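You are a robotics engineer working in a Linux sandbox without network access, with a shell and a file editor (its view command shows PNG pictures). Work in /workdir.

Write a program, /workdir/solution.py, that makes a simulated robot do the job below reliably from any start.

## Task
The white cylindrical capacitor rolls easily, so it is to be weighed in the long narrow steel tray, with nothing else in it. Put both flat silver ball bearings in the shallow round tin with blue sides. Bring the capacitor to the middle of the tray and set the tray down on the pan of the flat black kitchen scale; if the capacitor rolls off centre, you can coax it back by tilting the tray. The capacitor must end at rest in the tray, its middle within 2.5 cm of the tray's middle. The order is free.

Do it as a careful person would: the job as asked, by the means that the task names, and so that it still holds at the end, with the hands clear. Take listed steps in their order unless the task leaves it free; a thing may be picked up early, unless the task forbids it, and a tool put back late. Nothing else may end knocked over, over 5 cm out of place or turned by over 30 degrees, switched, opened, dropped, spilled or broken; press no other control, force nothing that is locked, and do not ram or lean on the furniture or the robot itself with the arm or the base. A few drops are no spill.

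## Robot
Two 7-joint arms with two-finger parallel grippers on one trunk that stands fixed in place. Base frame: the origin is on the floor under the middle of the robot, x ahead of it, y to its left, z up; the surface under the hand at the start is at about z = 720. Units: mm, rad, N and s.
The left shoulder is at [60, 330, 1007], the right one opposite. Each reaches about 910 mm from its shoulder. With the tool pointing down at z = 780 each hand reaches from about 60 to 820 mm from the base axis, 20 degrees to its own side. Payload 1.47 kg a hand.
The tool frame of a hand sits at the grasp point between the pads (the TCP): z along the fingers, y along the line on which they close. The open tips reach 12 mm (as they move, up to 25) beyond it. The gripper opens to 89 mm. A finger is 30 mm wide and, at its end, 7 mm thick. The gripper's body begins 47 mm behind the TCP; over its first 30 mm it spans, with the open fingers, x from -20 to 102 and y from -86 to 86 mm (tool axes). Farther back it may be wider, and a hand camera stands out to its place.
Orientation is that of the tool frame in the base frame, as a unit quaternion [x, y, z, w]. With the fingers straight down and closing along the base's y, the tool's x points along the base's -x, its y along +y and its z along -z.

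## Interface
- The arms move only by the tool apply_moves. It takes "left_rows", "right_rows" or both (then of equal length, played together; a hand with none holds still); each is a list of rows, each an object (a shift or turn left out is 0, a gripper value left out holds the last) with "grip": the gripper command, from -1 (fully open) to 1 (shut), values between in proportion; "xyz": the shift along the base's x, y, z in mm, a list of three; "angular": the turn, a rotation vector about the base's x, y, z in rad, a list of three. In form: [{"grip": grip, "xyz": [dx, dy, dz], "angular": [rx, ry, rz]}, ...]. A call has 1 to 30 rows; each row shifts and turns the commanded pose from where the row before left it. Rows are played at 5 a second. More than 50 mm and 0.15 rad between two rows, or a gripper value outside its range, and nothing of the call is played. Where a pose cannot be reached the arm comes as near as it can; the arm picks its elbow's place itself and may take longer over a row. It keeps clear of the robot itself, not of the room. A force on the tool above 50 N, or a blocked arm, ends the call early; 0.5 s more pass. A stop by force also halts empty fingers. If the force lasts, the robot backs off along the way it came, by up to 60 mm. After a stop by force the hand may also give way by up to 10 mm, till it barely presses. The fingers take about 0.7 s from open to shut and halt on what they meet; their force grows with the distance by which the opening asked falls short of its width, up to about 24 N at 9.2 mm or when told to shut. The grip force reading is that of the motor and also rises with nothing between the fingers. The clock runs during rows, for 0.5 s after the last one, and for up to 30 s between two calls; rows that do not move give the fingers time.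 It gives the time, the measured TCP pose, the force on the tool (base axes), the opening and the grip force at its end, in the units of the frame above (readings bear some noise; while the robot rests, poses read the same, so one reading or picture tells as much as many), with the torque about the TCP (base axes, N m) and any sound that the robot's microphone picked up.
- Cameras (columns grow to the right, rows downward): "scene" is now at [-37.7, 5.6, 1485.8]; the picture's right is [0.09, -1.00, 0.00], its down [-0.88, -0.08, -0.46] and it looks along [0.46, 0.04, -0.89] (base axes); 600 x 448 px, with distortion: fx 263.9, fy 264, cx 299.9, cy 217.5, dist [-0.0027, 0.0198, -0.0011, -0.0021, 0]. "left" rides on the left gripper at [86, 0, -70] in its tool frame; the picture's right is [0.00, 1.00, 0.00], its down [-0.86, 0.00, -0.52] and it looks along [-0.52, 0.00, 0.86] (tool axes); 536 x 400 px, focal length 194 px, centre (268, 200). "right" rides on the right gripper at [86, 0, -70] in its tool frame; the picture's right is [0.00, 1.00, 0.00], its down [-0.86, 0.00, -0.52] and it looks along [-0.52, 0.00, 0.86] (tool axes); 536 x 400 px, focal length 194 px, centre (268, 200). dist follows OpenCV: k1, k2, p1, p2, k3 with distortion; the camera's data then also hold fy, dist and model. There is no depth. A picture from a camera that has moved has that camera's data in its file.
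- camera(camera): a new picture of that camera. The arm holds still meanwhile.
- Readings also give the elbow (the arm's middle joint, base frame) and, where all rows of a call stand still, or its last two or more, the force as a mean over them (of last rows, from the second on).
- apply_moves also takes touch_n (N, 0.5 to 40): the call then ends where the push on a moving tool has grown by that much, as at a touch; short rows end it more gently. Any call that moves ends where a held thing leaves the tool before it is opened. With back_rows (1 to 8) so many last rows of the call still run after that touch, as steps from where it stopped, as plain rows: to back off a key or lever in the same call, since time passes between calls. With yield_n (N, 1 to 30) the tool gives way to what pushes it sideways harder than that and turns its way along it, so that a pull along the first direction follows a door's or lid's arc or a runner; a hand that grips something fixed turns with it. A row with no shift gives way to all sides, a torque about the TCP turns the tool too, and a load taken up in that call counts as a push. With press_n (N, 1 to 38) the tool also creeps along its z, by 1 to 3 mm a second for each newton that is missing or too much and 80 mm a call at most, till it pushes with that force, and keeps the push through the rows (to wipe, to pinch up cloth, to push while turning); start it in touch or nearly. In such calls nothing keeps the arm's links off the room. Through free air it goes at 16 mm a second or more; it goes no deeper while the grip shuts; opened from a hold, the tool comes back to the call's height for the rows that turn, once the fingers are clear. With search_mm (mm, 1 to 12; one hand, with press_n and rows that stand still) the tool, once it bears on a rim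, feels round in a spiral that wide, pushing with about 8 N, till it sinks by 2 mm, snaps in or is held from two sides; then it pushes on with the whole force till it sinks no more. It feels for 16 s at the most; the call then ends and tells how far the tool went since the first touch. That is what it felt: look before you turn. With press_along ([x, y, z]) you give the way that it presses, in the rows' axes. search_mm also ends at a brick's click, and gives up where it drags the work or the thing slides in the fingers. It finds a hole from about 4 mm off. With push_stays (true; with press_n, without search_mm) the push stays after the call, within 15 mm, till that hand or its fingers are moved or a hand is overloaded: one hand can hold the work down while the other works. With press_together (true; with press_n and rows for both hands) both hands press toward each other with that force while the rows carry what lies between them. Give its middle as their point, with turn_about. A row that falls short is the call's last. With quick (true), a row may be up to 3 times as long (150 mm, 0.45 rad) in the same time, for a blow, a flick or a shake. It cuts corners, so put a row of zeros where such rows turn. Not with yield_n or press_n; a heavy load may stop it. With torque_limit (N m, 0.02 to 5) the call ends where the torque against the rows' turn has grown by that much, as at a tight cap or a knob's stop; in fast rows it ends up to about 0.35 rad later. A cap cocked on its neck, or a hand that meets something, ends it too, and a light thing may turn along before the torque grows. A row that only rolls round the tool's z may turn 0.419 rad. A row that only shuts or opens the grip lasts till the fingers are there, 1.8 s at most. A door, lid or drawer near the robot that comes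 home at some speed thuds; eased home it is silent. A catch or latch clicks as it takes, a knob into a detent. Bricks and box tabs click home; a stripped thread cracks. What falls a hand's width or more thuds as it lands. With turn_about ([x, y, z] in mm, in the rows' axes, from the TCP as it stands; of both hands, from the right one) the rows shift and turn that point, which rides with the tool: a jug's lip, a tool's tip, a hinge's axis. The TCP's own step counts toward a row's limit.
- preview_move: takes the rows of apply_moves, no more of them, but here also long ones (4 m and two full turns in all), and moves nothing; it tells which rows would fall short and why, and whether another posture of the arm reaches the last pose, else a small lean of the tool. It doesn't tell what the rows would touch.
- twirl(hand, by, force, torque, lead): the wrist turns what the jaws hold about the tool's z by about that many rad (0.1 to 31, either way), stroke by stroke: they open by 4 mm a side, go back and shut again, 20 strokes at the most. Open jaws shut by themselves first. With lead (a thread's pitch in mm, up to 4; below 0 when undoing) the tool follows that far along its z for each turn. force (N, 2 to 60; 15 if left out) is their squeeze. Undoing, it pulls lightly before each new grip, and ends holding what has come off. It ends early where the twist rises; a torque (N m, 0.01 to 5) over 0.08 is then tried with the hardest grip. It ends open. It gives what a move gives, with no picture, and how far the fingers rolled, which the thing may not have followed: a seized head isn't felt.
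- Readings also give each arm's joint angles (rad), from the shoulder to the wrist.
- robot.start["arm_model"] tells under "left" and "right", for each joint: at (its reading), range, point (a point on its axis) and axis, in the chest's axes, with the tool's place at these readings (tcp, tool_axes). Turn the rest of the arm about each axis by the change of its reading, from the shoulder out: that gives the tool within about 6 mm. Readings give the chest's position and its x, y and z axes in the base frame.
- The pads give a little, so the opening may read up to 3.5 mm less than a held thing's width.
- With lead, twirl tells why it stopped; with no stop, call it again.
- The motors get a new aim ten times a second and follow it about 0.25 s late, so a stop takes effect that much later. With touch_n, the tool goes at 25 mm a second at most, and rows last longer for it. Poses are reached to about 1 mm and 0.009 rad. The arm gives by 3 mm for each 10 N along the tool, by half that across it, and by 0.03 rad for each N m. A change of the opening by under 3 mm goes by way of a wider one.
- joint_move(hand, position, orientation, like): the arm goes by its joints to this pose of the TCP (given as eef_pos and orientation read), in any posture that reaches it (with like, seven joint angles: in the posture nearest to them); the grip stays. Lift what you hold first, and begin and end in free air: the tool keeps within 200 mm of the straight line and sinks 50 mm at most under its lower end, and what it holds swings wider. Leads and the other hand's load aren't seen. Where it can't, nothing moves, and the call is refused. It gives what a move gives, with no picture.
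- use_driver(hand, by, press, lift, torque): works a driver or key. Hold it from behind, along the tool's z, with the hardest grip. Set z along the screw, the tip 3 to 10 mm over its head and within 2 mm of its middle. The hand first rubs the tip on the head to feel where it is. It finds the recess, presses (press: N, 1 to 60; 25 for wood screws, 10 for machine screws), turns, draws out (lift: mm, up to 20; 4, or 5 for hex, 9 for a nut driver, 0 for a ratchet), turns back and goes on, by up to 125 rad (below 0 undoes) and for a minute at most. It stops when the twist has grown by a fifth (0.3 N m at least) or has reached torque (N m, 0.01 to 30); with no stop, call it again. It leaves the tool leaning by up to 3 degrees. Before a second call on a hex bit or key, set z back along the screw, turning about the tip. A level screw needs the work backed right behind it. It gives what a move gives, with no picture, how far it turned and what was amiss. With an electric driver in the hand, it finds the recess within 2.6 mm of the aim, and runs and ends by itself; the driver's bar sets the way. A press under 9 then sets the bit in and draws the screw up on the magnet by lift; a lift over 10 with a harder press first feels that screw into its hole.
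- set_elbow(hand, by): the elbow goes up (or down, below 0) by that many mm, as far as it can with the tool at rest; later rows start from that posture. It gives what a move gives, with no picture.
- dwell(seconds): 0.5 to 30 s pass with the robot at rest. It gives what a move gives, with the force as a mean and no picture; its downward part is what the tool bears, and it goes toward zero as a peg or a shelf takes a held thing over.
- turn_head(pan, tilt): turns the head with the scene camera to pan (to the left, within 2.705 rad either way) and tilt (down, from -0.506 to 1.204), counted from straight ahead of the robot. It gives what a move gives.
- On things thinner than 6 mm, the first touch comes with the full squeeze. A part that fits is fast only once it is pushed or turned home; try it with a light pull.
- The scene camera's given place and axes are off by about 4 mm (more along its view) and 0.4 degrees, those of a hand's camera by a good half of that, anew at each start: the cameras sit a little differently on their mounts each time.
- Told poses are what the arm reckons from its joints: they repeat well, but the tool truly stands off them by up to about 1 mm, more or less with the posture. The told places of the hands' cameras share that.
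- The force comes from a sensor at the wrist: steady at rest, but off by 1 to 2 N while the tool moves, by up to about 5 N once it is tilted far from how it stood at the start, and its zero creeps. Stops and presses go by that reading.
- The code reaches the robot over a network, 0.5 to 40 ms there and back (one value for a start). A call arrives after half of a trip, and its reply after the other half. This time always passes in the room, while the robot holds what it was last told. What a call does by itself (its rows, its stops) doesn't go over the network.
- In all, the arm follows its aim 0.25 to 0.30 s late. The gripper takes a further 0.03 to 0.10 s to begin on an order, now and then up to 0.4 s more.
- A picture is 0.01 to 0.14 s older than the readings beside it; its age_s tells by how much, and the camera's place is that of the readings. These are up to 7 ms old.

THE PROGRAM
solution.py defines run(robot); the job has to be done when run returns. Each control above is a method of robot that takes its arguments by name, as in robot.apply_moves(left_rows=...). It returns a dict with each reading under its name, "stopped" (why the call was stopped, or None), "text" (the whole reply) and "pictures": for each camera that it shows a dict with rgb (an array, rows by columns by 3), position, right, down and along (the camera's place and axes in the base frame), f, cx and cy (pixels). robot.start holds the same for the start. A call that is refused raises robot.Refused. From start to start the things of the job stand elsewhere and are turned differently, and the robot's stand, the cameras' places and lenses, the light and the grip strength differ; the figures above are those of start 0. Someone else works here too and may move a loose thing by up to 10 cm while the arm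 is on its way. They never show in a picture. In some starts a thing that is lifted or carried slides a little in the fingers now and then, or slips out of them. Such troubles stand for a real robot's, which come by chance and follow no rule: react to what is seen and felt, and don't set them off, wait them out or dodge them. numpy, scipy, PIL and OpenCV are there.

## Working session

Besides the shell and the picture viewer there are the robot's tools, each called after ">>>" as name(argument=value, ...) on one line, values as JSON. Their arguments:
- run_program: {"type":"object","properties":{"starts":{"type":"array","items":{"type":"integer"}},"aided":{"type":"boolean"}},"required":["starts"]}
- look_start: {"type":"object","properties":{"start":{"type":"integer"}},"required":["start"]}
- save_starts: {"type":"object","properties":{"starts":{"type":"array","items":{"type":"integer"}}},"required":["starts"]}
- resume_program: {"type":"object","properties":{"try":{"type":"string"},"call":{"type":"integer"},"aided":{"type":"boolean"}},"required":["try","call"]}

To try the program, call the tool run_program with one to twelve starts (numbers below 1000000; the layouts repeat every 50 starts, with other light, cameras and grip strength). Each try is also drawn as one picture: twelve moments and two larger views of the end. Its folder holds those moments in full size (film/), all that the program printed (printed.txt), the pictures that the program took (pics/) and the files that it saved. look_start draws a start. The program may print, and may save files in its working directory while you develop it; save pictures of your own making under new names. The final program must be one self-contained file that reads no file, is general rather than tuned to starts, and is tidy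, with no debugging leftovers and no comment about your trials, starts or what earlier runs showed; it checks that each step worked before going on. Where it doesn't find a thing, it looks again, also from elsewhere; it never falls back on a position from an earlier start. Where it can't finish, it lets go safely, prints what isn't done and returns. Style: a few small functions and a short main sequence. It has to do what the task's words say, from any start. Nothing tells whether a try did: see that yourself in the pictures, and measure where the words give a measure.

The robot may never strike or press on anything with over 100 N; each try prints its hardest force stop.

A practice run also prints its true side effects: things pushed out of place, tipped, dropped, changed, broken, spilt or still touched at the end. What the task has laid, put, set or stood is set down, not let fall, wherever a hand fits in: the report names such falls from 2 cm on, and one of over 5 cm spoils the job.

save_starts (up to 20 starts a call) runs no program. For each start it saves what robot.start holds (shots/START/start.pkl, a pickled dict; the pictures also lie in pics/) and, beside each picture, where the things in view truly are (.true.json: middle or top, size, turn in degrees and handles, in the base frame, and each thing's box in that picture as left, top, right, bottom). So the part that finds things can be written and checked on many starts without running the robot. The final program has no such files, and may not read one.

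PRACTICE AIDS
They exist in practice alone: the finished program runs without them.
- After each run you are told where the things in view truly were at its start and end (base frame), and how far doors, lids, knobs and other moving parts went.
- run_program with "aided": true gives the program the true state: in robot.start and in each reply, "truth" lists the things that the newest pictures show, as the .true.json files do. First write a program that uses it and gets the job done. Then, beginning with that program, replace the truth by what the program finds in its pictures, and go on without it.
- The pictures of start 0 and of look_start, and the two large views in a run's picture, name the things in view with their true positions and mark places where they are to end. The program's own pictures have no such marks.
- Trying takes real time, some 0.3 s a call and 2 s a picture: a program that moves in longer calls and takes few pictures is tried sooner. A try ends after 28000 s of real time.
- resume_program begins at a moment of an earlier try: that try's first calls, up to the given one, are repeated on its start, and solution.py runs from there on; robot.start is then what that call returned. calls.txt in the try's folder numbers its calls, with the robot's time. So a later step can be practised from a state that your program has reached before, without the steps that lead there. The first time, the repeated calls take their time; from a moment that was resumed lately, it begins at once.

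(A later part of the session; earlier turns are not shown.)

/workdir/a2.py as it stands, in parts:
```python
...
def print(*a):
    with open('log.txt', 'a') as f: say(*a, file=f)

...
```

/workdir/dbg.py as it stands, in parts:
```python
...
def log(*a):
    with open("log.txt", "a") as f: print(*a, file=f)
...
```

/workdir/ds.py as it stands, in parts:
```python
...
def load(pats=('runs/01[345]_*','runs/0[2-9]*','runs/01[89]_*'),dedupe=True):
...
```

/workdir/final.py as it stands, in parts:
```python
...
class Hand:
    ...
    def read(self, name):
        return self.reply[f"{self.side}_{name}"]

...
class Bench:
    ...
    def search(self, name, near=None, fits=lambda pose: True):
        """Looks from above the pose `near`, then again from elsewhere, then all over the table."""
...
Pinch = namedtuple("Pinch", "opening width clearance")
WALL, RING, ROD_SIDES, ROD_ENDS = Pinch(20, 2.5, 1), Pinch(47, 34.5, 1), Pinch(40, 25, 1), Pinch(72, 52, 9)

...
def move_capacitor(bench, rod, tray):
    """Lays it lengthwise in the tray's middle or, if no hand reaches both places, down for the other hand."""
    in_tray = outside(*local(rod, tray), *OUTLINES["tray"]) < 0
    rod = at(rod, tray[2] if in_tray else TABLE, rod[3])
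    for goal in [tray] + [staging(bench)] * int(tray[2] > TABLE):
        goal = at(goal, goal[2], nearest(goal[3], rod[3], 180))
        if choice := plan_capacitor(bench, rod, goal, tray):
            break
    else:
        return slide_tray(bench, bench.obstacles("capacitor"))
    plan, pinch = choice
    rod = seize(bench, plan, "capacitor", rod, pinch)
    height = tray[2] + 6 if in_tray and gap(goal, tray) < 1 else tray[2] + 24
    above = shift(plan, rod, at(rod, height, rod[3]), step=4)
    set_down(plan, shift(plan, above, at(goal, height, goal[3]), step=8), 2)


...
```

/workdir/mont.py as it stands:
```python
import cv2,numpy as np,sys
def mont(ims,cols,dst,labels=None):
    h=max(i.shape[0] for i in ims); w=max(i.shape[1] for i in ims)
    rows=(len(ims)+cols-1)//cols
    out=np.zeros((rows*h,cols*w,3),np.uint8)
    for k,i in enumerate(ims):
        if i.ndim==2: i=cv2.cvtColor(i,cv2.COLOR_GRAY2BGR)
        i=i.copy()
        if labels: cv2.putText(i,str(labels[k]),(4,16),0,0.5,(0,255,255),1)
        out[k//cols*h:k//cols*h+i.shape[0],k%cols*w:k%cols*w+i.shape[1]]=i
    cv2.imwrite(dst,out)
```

>>> run_program(starts=[137,87,141], aided=true)

```text
start 137: the program ran to its end; ended at 414 s after 243 calls; force stops 0; side effects: none; picture: runs/044_start137/film.png
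truly, at the start (base frame, mm): ball bearing middle [727.0, 68.0, 727.0], turned 124.0 degrees; shallow liner tin middle [429.0, 110.0, 731.0], turned 29.0 degrees; ball bearing middle [761.0, 18.0, 727.0], turned 124.0 degrees; new fan capacitor middle [652.0, 162.0, 734.0], turned 124.0 degrees; steel iron tray top [716.0, 84.0, 722.0], turned 125.0 degrees; steel iron tray middle [716.0, 84.0, 727.0], turned 125.0 degrees; kitchen scale pan top [702.0, -220.0, 738.0], turned 90.0 degrees; steel varnish cup middle [535.0, -180.0, 751.0], turned 90.0 degrees; motor shell middle [320.0, -160.0, 734.0], turned 90.0 degrees; wiping rag middle [534.0, -27.0, 723.0], its own corners [[595.0, -91.0, 723.0], [584.0, 38.0, 723.0], [476.0, 35.0, 724.0], [487.0, -94.0, 723.0]], 100% lying open; rewound round stator middle [320.0, -20.0, 738.0], turned 90.0 degrees; open varnish tin middle [535.0, -290.0, 763.0], turned 90.0 degrees; fibre slot wedge middle [508.0, 189.0, 721.0], turned 104.0 degrees; fibre slot wedge middle [527.0, 185.0, 721.0], turned 96.0 degrees; fibre slot wedge middle [546.0, 189.0, 721.0], turned 88.0 degrees; insulation film square middle [507.0, 328.0, 720.0], its own corners [[522.0, 322.0, 720.0], [514.0, 343.0, 720.0], [492.0, 334.0, 720.0], [500.0, 313.0, 720.0]], 100% lying open
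truly, at the end (base frame, mm): ball bearing middle [415.0, 95.0, 729.0], turned -169.0 degrees; shallow liner tin middle [428.0, 109.0, 731.0], turned 29.0 degrees; ball bearing middle [439.0, 121.0, 729.0], turned 16.0 degrees; new fan capacitor middle [706.0, -219.0, 753.0], turned 89.0 degrees; steel iron tray top [704.0, -219.0, 740.0], turned 90.0 degrees; steel iron tray middle [704.0, -219.0, 745.0], turned 90.0 degrees; kitchen scale pan top [702.0, -220.0, 738.0], turned 90.0 degrees; open varnish tin middle [535.0, -290.0, 763.0], turned 90.0 degrees; insulation film square middle [545.0, 392.0, 720.0], its own corners [[558.0, 381.0, 720.0], [556.0, 404.0, 720.0], [532.0, 403.0, 720.0], [534.0, 380.0, 720.0]], 100% lying open; insulation film square middle [545.0, 356.0, 720.0], its own corners [[554.0, 342.0, 720.0], [559.0, 365.0, 720.0], [536.0, 370.0, 720.0], [531.0, 348.0, 720.0]], 100% lying open; insulation film square middle [507.0, 400.0, 720.0], its own corners [[523.0, 403.0, 720.0], [504.0, 416.0, 720.0], [491.0, 397.0, 720.0], [510.0, 384.0, 720.0]], 100% lying open; insulation film square middle [507.0, 364.0, 720.0], its own corners [[524.0, 362.0, 720.0], [509.0, 380.0, 720.0], [490.0, 366.0, 720.0], [505.0, 348.0, 720.0]], 100% lying open; insulation film square middle [545.0, 320.0, 720.0], its own corners [[550.0, 304.0, 720.0], [561.0, 324.0, 720.0], [540.0, 336.0, 720.0], [529.0, 316.0, 720.0]], 100% lying open; insulation film square middle [507.0, 328.0, 720.0], its own corners [[522.0, 322.0, 720.0], [514.0, 343.0, 720.0], [492.0, 334.0, 720.0], [500.0, 313.0, 720.0]], 100% lying open; bearing cup middle [615.0, 528.0, 728.0], turned 90.0 degrees; pressboard terminal plate middle [710.0, -420.0, 722.0], turned 90.0 degrees
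truly, parts that move: kitchen scale tare button slides from 0 (shut) to 2 (open) mm: -0 at the start, -0 to -0 on the way, -0 at the end; vice jaw slides from 0 (shut) to 80 (open) mm: 0 at the start, 0 to 0 on the way, 0 at the end
Done.

start 87: the program ran to its end; ended at 593 s after 337 calls; force stops 0; side effects: none; picture: runs/044_start87/film.png
truly, at the start (base frame, mm): ball bearing middle [727.0, 68.0, 727.0], turned 125.0 degrees; shallow liner tin middle [429.0, 110.0, 731.0], turned 29.0 degrees; ball bearing middle [761.0, 18.0, 727.0], turned 125.0 degrees; new fan capacitor middle [652.0, 163.0, 734.0], turned 125.0 degrees; steel iron tray top [716.0, 84.0, 722.0], turned 125.0 degrees; steel iron tray middle [716.0, 84.0, 727.0], turned 125.0 degrees; kitchen scale pan top [702.0, -220.0, 738.0], turned 90.0 degrees; steel varnish cup middle [535.0, -180.0, 751.0], turned 90.0 degrees; motor shell middle [320.0, -160.0, 734.0], turned 90.0 degrees; fan rotor middle [320.0, 219.0, 743.0], turned 90.0 degrees; open varnish tin middle [535.0, -290.0, 763.0], turned 90.0 degrees; wiping rag middle [534.0, -27.0, 723.0], its own corners [[595.0, -90.0, 723.0], [584.0, 38.0, 723.0], [476.0, 35.0, 724.0], [487.0, -93.0, 723.0]], 100% lying open; rewound round stator middle [320.0, -20.0, 738.0], turned 90.0 degrees; fibre slot wedge middle [508.0, 189.0, 721.0], turned 104.0 degrees; fibre slot wedge middle [527.0, 185.0, 721.0], turned 96.0 degrees; fibre slot wedge middle [546.0, 189.0, 721.0], turned 88.0 degrees
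truly, at the end (base frame, mm): ball bearing middle [417.0, 95.0, 729.0], turned -168.0 degrees; shallow liner tin middle [429.0, 110.0, 731.0], turned 29.0 degrees; ball bearing middle [440.0, 122.0, 729.0], turned 15.0 degrees; new fan capacitor middle [702.0, -218.0, 753.0], turned 98.0 degrees; steel iron tray top [703.0, -218.0, 740.0], turned 99.0 degrees; steel iron tray middle [703.0, -218.0, 745.0], turned 99.0 degrees; kitchen scale pan top [702.0, -220.0, 738.0], turned 90.0 degrees; open varnish tin middle [535.0, -290.0, 763.0], turned 90.0 degrees; insulation film square middle [545.0, 392.0, 720.0], its own corners [[558.0, 382.0, 720.0], [556.0, 405.0, 720.0], [532.0, 403.0, 720.0], [534.0, 380.0, 720.0]], 100% lying open; insulation film square middle [545.0, 356.0, 720.0], its own corners [[554.0, 342.0, 720.0], [559.0, 365.0, 720.0], [536.0, 370.0, 720.0], [531.0, 348.0, 720.0]], 100% lying open; insulation film square middle [507.0, 400.0, 720.0], its own corners [[523.0, 403.0, 720.0], [504.0, 417.0, 720.0], [491.0, 397.0, 720.0], [509.0, 384.0, 720.0]], 100% lying open; insulation film square middle [507.0, 364.0, 720.0], its own corners [[523.0, 363.0, 720.0], [509.0, 381.0, 720.0], [490.0, 366.0, 720.0], [504.0, 348.0, 720.0]], 100% lying open; insulation film square middle [545.0, 320.0, 720.0], its own corners [[550.0, 304.0, 720.0], [561.0, 324.0, 720.0], [540.0, 336.0, 720.0], [529.0, 316.0, 720.0]], 100% lying open; insulation film square middle [507.0, 328.0, 720.0], its own corners [[522.0, 322.0, 720.0], [514.0, 343.0, 720.0], [492.0, 335.0, 720.0], [500.0, 313.0, 720.0]], 100% lying open; bearing cup middle [615.0, 528.0, 728.0], turned 90.0 degrees; pressboard terminal plate middle [710.0, -420.0, 722.0], turned 90.0 degrees
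truly, parts that move: kitchen scale tare button slides from 0 (shut) to 2 (open) mm: -0 at the start, -0 to -0 on the way, -0 at the end; vice jaw slides from 0 (shut) to 80 (open) mm: 0 at the start, 0 to 0 on the way, 0 at the end
tray_on_scale: the fingers lost their hold
tray_on_scale: the fingers lost their hold
Done.

start 141: the program ran to its end; ended at 463 s after 263 calls; force stops 0; side effects: none; picture: runs/044_start141/film.png
truly, at the start (base frame, mm): ball bearing middle [772.0, 27.0, 727.0], turned 104.0 degrees; shallow liner tin middle [523.0, 106.0, 731.0], turned -88.0 degrees; ball bearing middle [786.0, -31.0, 727.0], turned 104.0 degrees; new fan capacitor middle [734.0, 142.0, 734.0], turned 104.0 degrees; steel iron tray top [767.0, 46.0, 722.0], turned 104.0 degrees; steel iron tray middle [767.0, 46.0, 727.0], turned 104.0 degrees; kitchen scale pan top [702.0, -220.0, 738.0], turned 90.0 degrees; open varnish tin middle [535.0, -290.0, 763.0], turned 90.0 degrees; steel varnish cup middle [535.0, -180.0, 751.0], turned 90.0 degrees; fibre slot wedge middle [508.0, 189.0, 721.0], turned 104.0 degrees; fibre slot wedge middle [527.0, 185.0, 721.0], turned 96.0 degrees; fibre slot wedge middle [546.0, 189.0, 721.0], turned 88.0 degrees; kitchen scale middle [720.0, -220.0, 729.0], turned 90.0 degrees; insulation film square middle [507.0, 328.0, 720.0], its own corners [[522.0, 322.0, 720.0], [514.0, 343.0, 720.0], [492.0, 335.0, 720.0], [500.0, 313.0, 720.0]], 100% lying open; fibre slot wedge middle [565.0, 185.0, 721.0], turned 80.0 degrees; insulation film square middle [545.0, 320.0, 720.0], its own corners [[550.0, 304.0, 720.0], [561.0, 324.0, 720.0], [540.0, 336.0, 720.0], [529.0, 316.0, 720.0]], 100%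 lying open
truly, at the end (base frame, mm): ball bearing middle [513.0, 90.0, 729.0], turned -173.0 degrees; shallow liner tin middle [524.0, 105.0, 731.0], turned -90.0 degrees; ball bearing middle [536.0, 118.0, 729.0], turned -1.0 degrees; new fan capacitor middle [704.0, -221.0, 753.0], turned 87.0 degrees; steel iron tray top [704.0, -221.0, 740.0], turned 88.0 degrees; steel iron tray middle [704.0, -221.0, 745.0], turned 88.0 degrees; kitchen scale pan top [703.0, -222.0, 738.0], turned 88.0 degrees; open varnish tin middle [535.0, -290.0, 763.0], turned 90.0 degrees; insulation film square middle [545.0, 392.0, 720.0], its own corners [[558.0, 382.0, 720.0], [556.0, 405.0, 720.0], [532.0, 403.0, 720.0], [534.0, 380.0, 720.0]], 100% lying open; insulation film square middle [545.0, 356.0, 720.0], its own corners [[554.0, 342.0, 720.0], [559.0, 365.0, 720.0], [536.0, 370.0, 720.0], [531.0, 348.0, 720.0]], 100% lying open; insulation film square middle [507.0, 400.0, 720.0], its own corners [[523.0, 403.0, 720.0], [504.0, 417.0, 720.0], [491.0, 397.0, 720.0], [509.0, 384.0, 720.0]], 100% lying open; insulation film square middle [507.0, 364.0, 720.0], its own corners [[523.0, 363.0, 720.0], [509.0, 381.0, 720.0], [490.0, 366.0, 720.0], [504.0, 348.0, 720.0]], 100% lying open; insulation film square middle [545.0, 320.0, 720.0], its own corners [[550.0, 304.0, 720.0], [561.0, 324.0, 720.0], [540.0, 336.0, 720.0], [529.0, 316.0, 720.0]], 100% lying open; insulation film square middle [507.0, 328.0, 720.0], its own corners [[522.0, 322.0, 720.0], [514.0, 343.0, 720.0], [492.0, 335.0, 720.0], [500.0, 313.0, 720.0]], 100% lying open; pressboard terminal plate middle [710.0, -420.0, 722.0], turned 90.0 degrees; bearing cup middle [615.0, 528.0, 728.0], turned 90.0 degrees
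truly, parts that move: kitchen scale tare button slides from 0 (shut) to 2 (open) mm: -0 at the start, -0 to -0 on the way, -0 at the end
Done.
```

```bash
cd /workdir; cut -c1-240 runs/044_start141/log.txt | tail -45; echo; grep -n "" runs/043_start141/calls.txt | sed -n 120,160p | cut -c1-200
```

```text
    search scale #34+1 [703,-219,720,-2.5] err 3.0
    search tray #35+1 [800,0,720,109.5] err 2.0
    search tray #36+1 [800,0,720,109.5] err 2.0
capacitor_in_middle t=284
    search tray #37+1 [800.5,-0.5,720,109.5] err 1.6
    search capacitor #38+1 [766.7,50.8,720,105] err 1.9
    confirm capacitor #39 [767.5,48.6,720,105] err 1.5
  seize right [-0,-6,10] [15,27,-0] cost 43 dz 1.6 w 52.1 f 27.6 q [0.6, 1.2, -0.1]
  release right [807,1.9,731.5] w 52.1 fz 1.7
tray_on_scale t=316
      true 40 {'capacitor': '[800,0,734,110,0]'}
    search scale #40+1 [703.5,-220.5,720,-2.5] err 1.6
    search tray #41+1 [800.5,-1,720,109.5] err 1.1
capacitor_in_middle t=327
    search tray #42+1 [800,-0.5,720,109.5] err 1.5
    search capacitor #43+1 [800.9,1,720,109.4] err 1.3
    search capacitor #44+1 [800.3,1,720,109.5] err 1.0
    confirm tray #46 [801,0,720,109.5] err 2.2
  seize left [105,44,8] [-71,18,-0] cost 21 dz -1.7 w 1.9 f 24.7 q [-0.0, 1.0, 0.4]; right [-129,-6,10] [19,27,-0] cost 27 dz 0.0 w 1.9 f 24.5 q [0.3, 1.2, -0.0]
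  release left [664.3,-114,744.2] w 1.9 fz -1.9; right [704.9,-350,747.9] w 1.9 fz 0.9
tray_on_scale t=392
      true 47 {'capacitor': '[735,-219,752,88,0]', 'tray': '[704,-221,745,88,0]'}
    search scale #47+1 [703,-221.5,720,-2.5] err 0.5
    search tray #48+1 [704.5,-220.5,738,87.5] err 0.7
capacitor_in_middle t=403
    search tray #49+1 [705,-220.5,738,87.5] err 1.1
    search capacitor #50+1 [737.4,-219.9,738,87.1] err 2.5
    confirm capacitor #51 [736.9,-219.4,738,87.1] err 1.9
  seize right [-0,8,3] [-3,-0,-0] cost 39 dz 0.9 w 52.1 f 27.8 q [0.2, 1.0, -0.1]
  release right [696.5,-220.3,741.9] w 52.1 fz 1.5
capacitor_in_middle t=427
      true 52 {'capacitor': '[704,-221,753,87,0]'}
    search tray #52+1 [705,-220.5,738,87.5] err 1.1
    search capacitor #53+1 [706.1,-221.5,738,87.8] err 2.2
    search capacitor #54+1 [705.9,-221.5,738,87.7] err 2.0
bearings_in_tin t=436
    search tin #55+1 [524,106,720,0] err 1.0
tray_on_scale t=443
    search scale #56+1 [703,-221.5,720,-2.5] err 0.5
    search tray #57+1 [705,-221,738,87.5] err 1.0
capacitor_in_middle t=451
    search tray #58+1 [704.5,-220.5,738,87.5] err 0.7
    search capacitor #59+1 [706.4,-221.4,738,87.1] err 2.5
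    search capacitor #60+1 [706.4,-221.3,738,86.8] err 2.4
cpu 63 pictures 61

120:120 222.9 s camera
121:121 224.6 s apply_moves
122:122 226.2 s joint_move
123:123 230.4 s apply_moves
124:124 230.4 s camera
125:125 234.1 s apply_moves
126:126 234.1 s camera
127:127 237.8 s apply_moves
128:128 237.8 s camera
129:129 239.5 s apply_moves
130:130 241.0 s apply_moves
131:131 241.0 s camera
132:132 242.3 s apply_moves
133:133 246.0 s apply_moves
134:134 246.8 s apply_moves
135:135 252.3 s apply_moves
136:136 253.6 s apply_moves
137:137 257.2 s apply_moves
138:138 259.4 s apply_moves
139:139 260.4 s apply_moves
140:140 262.3 s apply_moves
141:141 263.4 s apply_moves
142:142 265.8 s apply_moves
143:143 268.1 s joint_move
144:144 270.1 s apply_moves
145:145 270.1 s camera
146:146 271.9 s apply_moves
147:147 273.7 s joint_move
148:148 277.8 s apply_moves
149:149 277.8 s camera
150:150 281.5 s apply_moves
151:151 281.6 s camera
152:152 285.1 s apply_moves
153:153 285.1 s camera
154:154 288.8 s apply_moves
155:155 288.8 s camera
156:156 291.7 s apply_moves
157:157 293.7 s joint_move
158:158 295.1 s apply_moves
159:159 299.8 s apply_moves
160:160 299.8 s camera
```

```bash
cd /workdir; cut -c1-240 runs/044_start87/log.txt | tail -70
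```

```text
    search scale #36+1 [703,-217,720,-1.2] err 3.2
    search tray #37+1 [716.5,85,720,124.5] err 1.1
capacitor_in_middle t=279
    search tray #38+1 [716.5,85.5,720,124.5] err 1.6
    search capacitor #39+1 [711.4,82.1,720,125.1] err 1.2
    search capacitor #40+1 [711.4,82,720,125.1] err 1.1
    confirm tray #42 [717,85.5,720,124.5] err 1.8
  seize left [106,44,7] [-55,15,0] cost 17 dz -0.1 w 1.9 f 24.5 q [-0.1, 0.6, 0.4]; right [-129,-5,8] [34,21,-0] cost 22 dz 0.3 w 1.9 f 24.8 q [0.4, 1.2, 0.0]
  TROUBLE tray_on_scale Trouble('the fingers lost their hold')
let_go t=318
  release left [619.9,147.6,728.4] w 1.9 fz -1.5
tray_on_scale t=326
      true 43 {'capacitor': '[737,98,735,125,0]'}
    search scale #43+1 [703.5,-218,720,-1.2] err 2.5
    search tray #44+1 [717.5,86.5,720,125] err 1.6
capacitor_in_middle t=343
    search tray #45+1 [717.5,86,720,125] err 1.1
    search capacitor #46+1 [737.9,99.1,720,125.4] err 1.4
    search capacitor #47+1 [738.3,99.2,720,124.5] err 1.8
    confirm tray #49 [718,87.5,720,125] err 2.7
  seize left [106,44,7] [-55,15,-0] cost 17 dz -0.1 w 1.9 f 25.0 q [-0.1, 0.6, 0.4]; right [-129,-6,9] [35,24,0] cost 25 dz 0.7 w 1.9 f 24.8 q [0.4, 1.2, 0.0]
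  TROUBLE tray_on_scale Trouble('the fingers lost their hold')
let_go t=390
  release right [769.8,-124.8,748] w 2.4 fz -2.3
tray_on_scale t=397
      true 50 {'capacitor': '[737,1,743,113,0]', 'tray': '[715,-9,736,113,4]'}
    search scale #50+1 [703,-217.5,720,-1.2] err 2.7
      true 51 {'capacitor': '[740,3,743,113,0]'}
    search tray #51+1 [718,-12,729,113.4] err 4.2
slide_tray t=411
    search tray #52+1 [717,-11.5,729,113.4] err 3.2
    confirm tray #53 [717,-11.5,729,113.4] err 3.2
  seize right [0,44,3] [114,-0,0] cost 72 dz 2.2 w 1.9 f 24.5 q [0.4, 1.0, 0.2]
  release right [639.1,73.4,723.1] w 1.9 fz 0.3
tray_on_scale t=446
      true 54 {'capacitor': '[701,79,735,89,0]', 'tray': '[683,76,727,89,0]'}
    search scale #54+1 [703,-217.5,720,-1.2] err 2.7
    search tray #55+1 [684,77,720,88.8] err 1.4
capacitor_in_middle t=458
    search tray #56+1 [684,77,720,88.8] err 1.4
    search capacitor #57+1 [702.5,80.5,720,89] err 2.1
    search capacitor #58+1 [702.5,80.5,720,89] err 2.1
    confirm tray #60 [684.5,78,720,88.8] err 2.5
  seize left [107,44,5] [-91,9,-0] cost 13 dz -0.2 w 1.9 f 24.7 q [-0.1, 0.7, 0.4]; right [-129,0,3] [-1,0,0] cost 1 dz 0.5 w 1.9 f 24.5 q [0.5, 1.0, -0.1]
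  release left [642.5,-118,743.6] w 1.9 fz -2.3; right [723.3,-345.2,741.5] w 1.9 fz -0.6
tray_on_scale t=525
      true 61 {'capacitor': '[731,-210,753,99,0]', 'tray': '[703,-218,745,99,0]'}
    search scale #61+1 [703,-220,720,0] err 1.0
    search tray #62+1 [704,-218,738,98.8] err 1.0
capacitor_in_middle t=534
    search tray #63+1 [704,-218,738,98.8] err 1.0
    search capacitor #64+1 [734,-210.3,738,99.4] err 3.0
    confirm capacitor #65 [731.7,-209.9,738,99.4] err 0.7
  seize right [-0,8,3] [10,0,0] cost 26 dz 1.1 w 52.1 f 27.7 q [0.2, 0.9, -0.0]
  release right [695.9,-219,742.7] w 52.1 fz 0.5
capacitor_in_middle t=558
      true 66 {'capacitor': '[702,-218,753,98,0]'}
    search tray #66+1 [703.5,-218,738,98.8] err 0.5
    search capacitor #67+1 [703.7,-218.3,738,98.1] err 1.8
    search capacitor #68+1 [703.8,-218.6,738,98.1] err 1.9
bearings_in_tin t=567
    search tin #69+1 [429.5,111,720,0] err 1.1
tray_on_scale t=573
    search scale #70+1 [702.5,-219.5,720,0] err 0.7
    search tray #71+1 [703.5,-218,738,98.8] err 0.5
capacitor_in_middle t=580
    search tray #72+1 [704,-218,738,98.8] err 1.0
    search capacitor #73+1 [703.5,-218.5,738,97.7] err 1.6
    search capacitor #74+1 [703.9,-218.5,738,97.7] err 2.0
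cpu 83 pictures 75
```

```bash
cd /workdir; cut -c1-240 runs/044_start141/log.txt | head -60 | tail -22; cat sh.py; python3 sh.py runs/044_start141 32,33,35,38
```

```text
tray_on_scale t=220
    search scale #29+1 [702,-217.5,720,0] err 2.5
    search tray #30+1 [767.5,48,720,104] err 2.1
capacitor_in_middle t=233
    search tray #31+1 [767,48.5,720,104] err 2.5
    search capacitor #32+1 [731.8,142.7,720,103.9] err 1.8
    confirm capacitor #33 [731.4,143.2,720,103.9] err 2.3
  seize left [0,-4,7] [14,15,0] cost 31 dz -2.2 w 53.2 f 28.1 q [0.4, 0.9, -0.1]
  release left [770.9,50.3,726.5] w 52.4 fz -0.4
tray_on_scale t=266
      true 34 {'capacitor': '[766,49,734,105,0]', 'tray': '[800,-2,727,109,0]'}
    search scale #34+1 [703,-219,720,-2.5] err 3.0
    search tray #35+1 [800,0,720,109.5] err 2.0
    search tray #36+1 [800,0,720,109.5] err 2.0
capacitor_in_middle t=284
    search tray #37+1 [800.5,-0.5,720,109.5] err 1.6
    search capacitor #38+1 [766.7,50.8,720,105] err 1.9
    confirm capacitor #39 [767.5,48.6,720,105] err 1.5
  seize right [-0,-6,10] [15,27,-0] cost 43 dz 1.6 w 52.1 f 27.6 q [0.6, 1.2, -0.1]
  release right [807,1.9,731.5] w 52.1 fz 1.7
tray_on_scale t=316
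      true 40 {'capacitor': '[800,0,734,110,0]'}
import pickle,sys,glob,cv2
from mont import *
d=sorted(glob.glob('runs/*'))[-1] if len(sys.argv)<2 or sys.argv[1]=='-' else sys.argv[1]
S=pickle.load(open(d+'/shots.pkl','rb'))
if len(sys.argv)>2: S=eval('S['+sys.argv[2]+']') if ':' in sys.argv[2] else [S[int(i)] for i in sys.argv[2].split(',')]
mont([s['rgb'][:350,:536,::-1] for s in S],3,'v/a.png',[s['tag'] for s in S])
```

View /workdir/v/a.png

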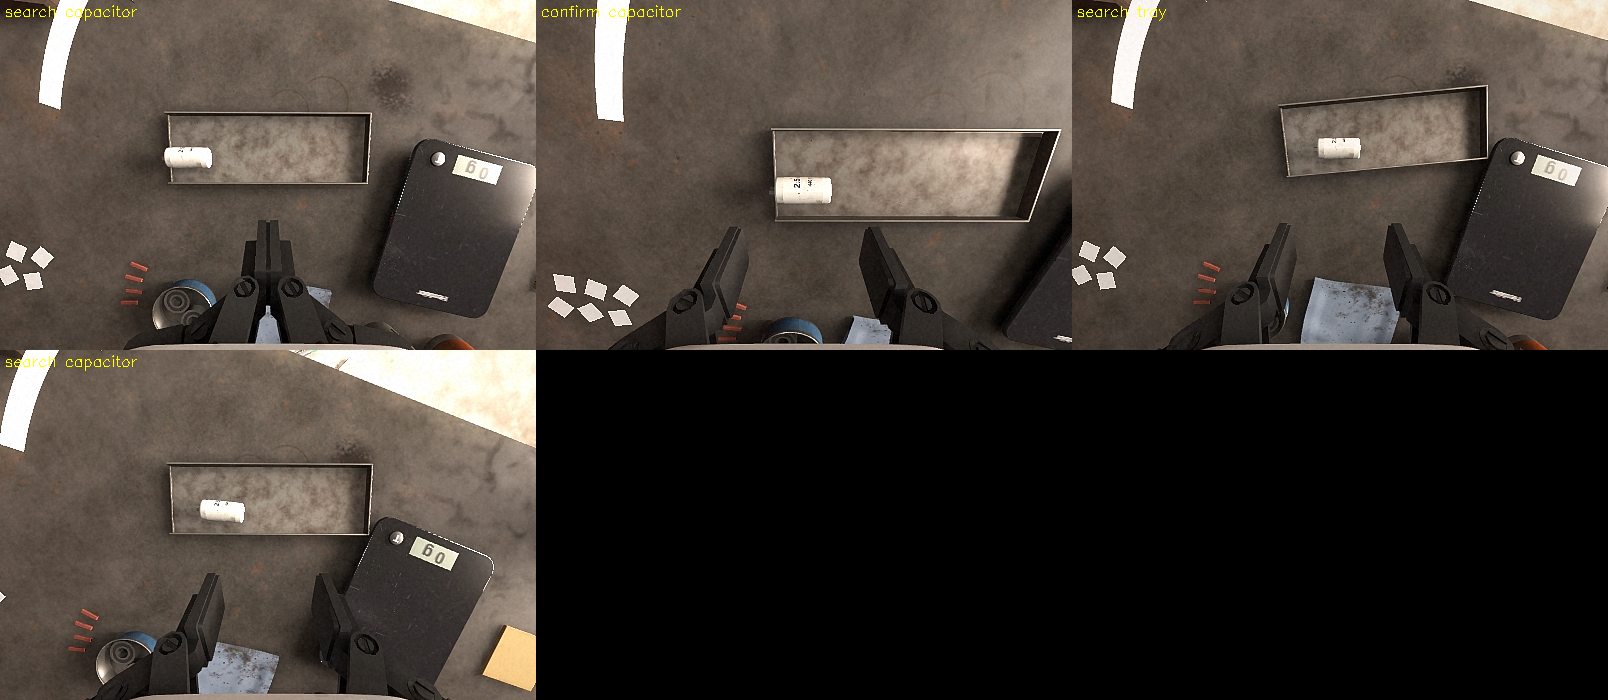

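```bash
cd /workdir; python3 - <<'E'
import glob,re
for d in sorted(glob.glob('runs/0[234]*/log.txt')):
    L=open(d).read().split('\n')
    tray=None;cap=None
    for i,l in enumerate(L):
        m=re.search(r"search tray .*?\[([^\]]*)\]",l)
        if m: tray=[float(x) for x in m[1].split(',')]
        m=re.search(r"confirm capacitor .*?\[([^\]]*)\]",l)
        if m: cap=[float(x) for x in m[1].split(',')]
        m=re.search(r"^  seize (\w+) (\S+) (\S+) cost (\d+) dz (\S+) w (5\d\.?\d*) ",l)
        if m and tray and cap:
            import numpy as np
            a=np.radians(tray[3]); dlt=np.array(cap[:2])-tray[:2]
            u,v=dlt@[np.cos(a),np.sin(a)],dlt@[-np.sin(a),np.cos(a)]
            nxt=next((x for x in L[i+1:i+6] if 'true' in x),'')
            print(d[5:-8],m[1],m[3],'dz',m[5],'w',m[6],'u %.0f v %.0f'%(u,v),'TRAYMOVED' if "'tray'" in nxt else '')
E
python3 - <<'E'
import json,glob
f=sorted(glob.glob('/workdir/shots/*/pics/*.true.json'))[0]
for t in json.load(open(f)) if isinstance(json.load(open(f)),list) else json.load(open(f)).get('things',[]):
    if any(k in t['name'] for k in('tray','capac')): print(t)
E
```

```text
025_start110 left [-10,-0,0] dz 1.8 w 51.9 u 101 v 10 
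025_start110 right [0,-0,-0] dz 0.3 w 51.9 u 0 v -32 
025_start115 left [11,18,-0] dz 0.9 w 52.1 u 102 v 8 
025_start115 right [17,3,0] dz 1.1 w 52.1 u -2 v -24 
027_start101 left [0,12,0] dz 1.1 w 52.0 u 100 v 9 
027_start103 left [3,18,-0] dz 0.8 w 51.9 u 102 v 12 
027_start103 right [20,3,-3] dz 0.6 w 52.5 u -1 v -32 
027_start105 left [-2,-0,-0] dz 0.4 w 52.3 u 101 v 12 
027_start105 right [10,-0,-0] dz 1.3 w 52.1 u 5 v -31 
027_start108 right [19,3,0] dz 0.9 w 52.1 u -1 v -18 
027_start113 left [-1,-0,0] dz 1.0 w 51.9 u 100 v 10 
027_start116 left [-39,30,-0] dz 1.5 w 52.1 u 101 v 11 
027_start122 left [1,24,-0] dz 1.8 w 52.1 u 101 v 9 
027_start122 right [10,0,-0] dz 1.0 w 52.1 u -1 v -28 
027_start126 left [-4,21,-0] dz 1.4 w 52.2 u 102 v 11 
028_start105 right [0,0,0] dz 0.9 w 52.1 u 0 v -33 
030_start100 left [3,-0,-0] dz 0.1 w 51.9 u 101 v 11 
030_start104 left [-38,24,-0] dz 1.2 w 51.9 u 100 v 9 
030_start104 right [11,0,0] dz 1.2 w 51.9 u 15 v -22 
030_start104 right [10,-0,-0] dz 0.9 w 51.9 u -0 v 14 
030_start127 left [-0,-0,0] dz 0.9 w 51.9 u 101 v 12 
030_start127 right [20,0,0] dz 2.0 w 51.9 u -1 v -29 
032_start105 left [-0,-0,0] dz 0.9 w 52.1 u 100 v 9 
032_start105 right [10,-0,0] dz 0.7 w 52.1 u -1 v -30 
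032_start115 left [10,18,-0] dz 0.6 w 52.1 u 102 v 11 
032_start115 right [20,3,0] dz 0.5 w 52.1 u -3 v -31 
032_start127 left [-0,3,-0] dz 0.7 w 51.9 u 102 v 9 
032_start127 right [10,0,-0] dz 2.1 w 51.9 u 2 v -14 
032_start127 right [10,-0,-0] dz 2.3 w 51.9 u -1 v -17 
035_start33 left [-1,18,0] dz 1.5 w 52.0 u 101 v 9 
036_start83 left [-1,18,-0] dz 0.5 w 52.0 u 101 v 13 
037_start204 left [-37,21,-0] dz 0.9 w 52.4 u 101 v 12 
037_start204 right [10,0,0] dz 0.5 w 52.1 u 1 v -15 
037_start216 left [-38,33,-0] dz 1.5 w 52.1 u 100 v 9 
037_start222 left [1,24,0] dz 1.7 w 52.1 u 101 v 12 
037_start225 left [2,27,0] dz 1.4 w 52.0 u 102 v 9 
037_start225 right [10,0,-0] dz 0.8 w 52.0 u 1 v -30 
037_start226 left [-4,21,0] dz -0.2 w 52.1 u 98 v 12 
037_start226 right [11,0,-0] dz 0.9 w 52.1 u 20 v -22 
037_start226 right [11,-0,0] dz 0.7 w 52.1 u -0 v -13 
037_start226 right [9,0,0] dz 0.8 w 52.1 u -1 v -15 
039_start133 left [-3,18,-0] dz 0.5 w 52.1 u 101 v 11 
039_start133 right [19,3,-3] dz 0.1 w 52.8 u -1 v -31 
039_start225 left [1,27,0] dz 1.8 w 52.0 u 102 v 8 
039_start225 right [11,-0,0] dz 0.8 w 52.0 u -2 v -30 
042_start34 left [5,0,-0] dz 1.2 w 51.9 u 102 v 10 
042_start40 left [14,6,0] dz 0.7 w 52.1 u 101 v 10 
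042_start42 left [20,24,-0] dz 0.8 w 52.0 u 101 v 12 
042_start47 left [-1,3,0] dz 0.6 w 52.0 u 100 v 9 
042_start47 right [19,3,0] dz 0.8 w 52.0 u 0 v -23 
043_start130 right [0,-0,-0] dz 0.9 w 52.1 u 2 v -32 
043_start131 left [-0,3,-0] dz 0.5 w 52.1 u 100 v 13 
043_start131 right [20,3,0] dz 0.8 w 52.1 u 0 v -13 
043_start132 left [12,3,-0] dz 0.3 w 52.1 u 101 v 12 
043_start132 right [20,3,0] dz 0.2 w 52.1 u -0 v -32 
043_start135 left [3,3,-0] dz -0.1 w 52.2 u 100 v 11 
043_start135 right [-0,0,-0] dz 1.0 w 52.2 u 3 v -32 
043_start136 right [2,0,0] dz 0.8 w 52.4 u 0 v -32 
043_start137 left [35,0,-0] dz 0.5 w 51.9 u 102 v 14 
043_start137 right [1,0,-0] dz 0.8 w 52.4 u 1 v -30 
043_start138 left [0,-0,-0] dz 0.8 w 52.1 u 100 v 10 
043_start138 right [0,-0,-0] dz 0.1 w 52.1 u -0 v -32 
043_start139 left [0,3,-0] dz 0.9 w 51.9 u 101 v 11 
043_start141 left [14,15,0] dz -2.7 w 53.2 u 101 v 11 TRAYMOVED
043_start141 right [13,27,-0] dz 1.5 w 52.1 u 75 v 14 
043_start145 right [11,-0,-0] dz 0.8 w 51.9 u 2 v 20 
043_start148 left [-45,27,-0] dz 1.7 w 52.0 u 100 v 11 
044_start137 left [34,0,-0] dz 0.6 w 51.9 u 102 v 14 
044_start137 right [1,0,-0] dz 0.7 w 51.9 u 1 v -26 
044_start141 left [14,15,0] dz -2.2 w 53.2 u 100 v 12 TRAYMOVED
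044_start141 right [15,27,-0] dz 1.6 w 52.1 u 57 v 15 
044_start141 right [-3,-0,-0] dz 0.9 w 52.1 u 2 v -32 
044_start87 left [34,-0,-0] dz 0.6 w 52.1 u 102 v 14 
044_start87 right [10,0,0] dz 1.1 w 52.1 u 4 v -29 
{'name': 'new fan capacitor', 'centre': [721.0, 236.0, 734.0], 'size': [52.0, 25.0, 25.0], 'yaw': 93.0, 'tilt': 0, 'foot_top_z': [722.0, 747.0], 'box': [219, 216, 247, 229]}
{'name': 'steel iron tray', 'top': [735.0, 135.0, 722.0], 'size': [250.0, 82.0], 'yaw': 93.0}
{'name': 'steel iron tray', 'centre': [735.0, 135.0, 727.0], 'size': [260.0, 90.0, 14.0], 'yaw': 93.0, 'tilt': 0, 'foot_top_z': [720.0, 734.0], 'box': [124, 205, 248, 244]}
```

```bash
cd /workdir; grep -h "seize" runs/043_start141/log.txt runs/044_start141/log.txt runs/041_start41/log.txt 2>/dev/null | cut -c1-200; echo; cat runs/0[34]*/log.txt | grep -o "left [^;]*dz [-0-9.]* w [0-9.]*" | awk '{print $(NF-2), $NF, $3}' | sort -n | head -30;  sed -n 125,145p runs/044_start141/calls.txt
```

```text
  seize left [5,-3,8] [-30,18,-0] cost 18 dz -3.5 w 35.0 f 28.2 q [0.3, 1.2, 0.1]
  seize right [5,3,8] [30,21,0] cost 21 dz -1.6 w 35.0 f 27.7 q [0.4, 1.2, 0.0]
  seize left [0,-4,7] [14,15,0] cost 31 dz -2.7 w 53.2 f 27.9 q [0.4, 0.9, -0.1]
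  seize right [0,-6,10] [13,27,-0] cost 43 dz 1.5 w 52.1 f 27.5 q [0.6, 1.2, -0.1]
  seize left [105,44,9] [-70,21,3] cost 29 dz -3.0 w 2.3 f 25.1 q [-0.0, 1.0, 0.5]; right [-129,-6,10] [20,27,-0] cost 27 dz 0.1 w 1.9 f 25.0 q [0.2, 1.3, -0.0]
  seize left [5,-3,8] [-30,18,-0] cost 18 dz -3.6 w 35.0 f 28.0 q [0.3, 1.2, 0.1]
  seize right [6,2,8] [15,21,-0] cost 21 dz -1.7 w 35.0 f 28.0 q [0.4, 1.2, -0.0]
  seize left [0,-4,7] [14,15,0] cost 31 dz -2.2 w 53.2 f 28.1 q [0.4, 0.9, -0.1]
  seize right [-0,-6,10] [15,27,-0] cost 43 dz 1.6 w 52.1 f 27.6 q [0.6, 1.2, -0.1]
  seize left [105,44,8] [-71,18,-0] cost 21 dz -1.7 w 1.9 f 24.7 q [-0.0, 1.0, 0.4]; right [-129,-6,10] [19,27,-0] cost 27 dz 0.0 w 1.9 f 24.5 q [0.3, 1.2, -0.0]
  seize right [-0,8,3] [-3,-0,-0] cost 39 dz 0.9 w 52.1 f 27.8 q [0.2, 1.0, -0.1]

-3.6 35.0 [-30,18,-0]
-3.5 35.0 [-30,18,-0]
-3.0 2.3 [-70,21,3]
-2.9 1.9 [-90,-0,0]
-2.9 3.5 [-96,9,15]
-2.8 3.6 [-96,9,15]
-2.7 53.2 [14,15,0]
-2.5 34.4 [-15,21,0]
-2.4 34.4 [-30,3,0]
-2.4 34.6 [-30,24,-0]
-2.4 34.7 [-15,12,-0]
-2.4 34.8 [-15,3,-0]
-2.4 34.8 [-15,3,0]
-2.4 34.8 [-15,9,0]
-2.3 34.4 [-30,6,-0]
-2.2 34.3 [-15,33,-0]
-2.2 34.4 [-30,12,0]
-2.2 34.4 [-30,3,-0]
-2.2 34.8 [-30,15,-0]
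-2.2 34.8 [-30,21,0]
-2.2 34.9 [-30,6,-0]
-2.2 53.2 [14,15,0]
-2.0 34.3 [-15,21,-0]
-2.0 34.4 [-30,3,-0]
-2.0 34.4 [-30,9,0]
-2.0 34.7 [-30,9,-0]
-2.0 34.8 [-30,24,-0]
-2.0 34.9 [-30,15,-0]
-1.9 34.5 [-15,33,0]
-1.9 34.8 [-15,3,-0]
125 236.4 s apply_moves
126 236.4 s camera
127 239.9 s apply_moves
128 239.9 s camera
129 241.5 s apply_moves
130 243.9 s apply_moves
131 243.9 s camera
132 245.3 s apply_moves
133 249.0 s apply_moves
134 250.5 s apply_moves
135 256.1 s apply_moves
136 257.4 s apply_moves
137 261.0 s apply_moves
138 262.9 s apply_moves
139 263.9 s apply_moves
140 265.8 s apply_moves
141 267.0 s apply_moves
142 269.3 s apply_moves
143 270.9 s joint_move
144 272.8 s apply_moves
145 272.8 s camera
```

```bash
cd /workdir; cp final.py final_v7.py; python3 - <<'E'
s=open('final.py').read()
s=s.replace("Pinch(72, 52, 9)","Pinch(72, 52, 12)")
s=s.replace("height = tray[2] + 6 if in_tray","height = tray[2] + 10 if in_tray")
open('final.py','w').write(s)
E
diff final.py final_v7.py; awk 'length>120' final.py; cat final.py dbg.py > solution.py
```

```text
384c384
< WALL, RING, ROD_SIDES, ROD_ENDS = Pinch(20, 2.5, 1), Pinch(47, 34.5, 1), Pinch(40, 25, 1), Pinch(72, 52, 12)
---
> WALL, RING, ROD_SIDES, ROD_ENDS = Pinch(20, 2.5, 1), Pinch(47, 34.5, 1), Pinch(40, 25, 1), Pinch(72, 52, 9)
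649c649
<     height = tray[2] + 10 if in_tray and gap(goal, tray) < 1 else tray[2] + 24
---
>     height = tray[2] + 6 if in_tray and gap(goal, tray) < 1 else tray[2] + 24
```

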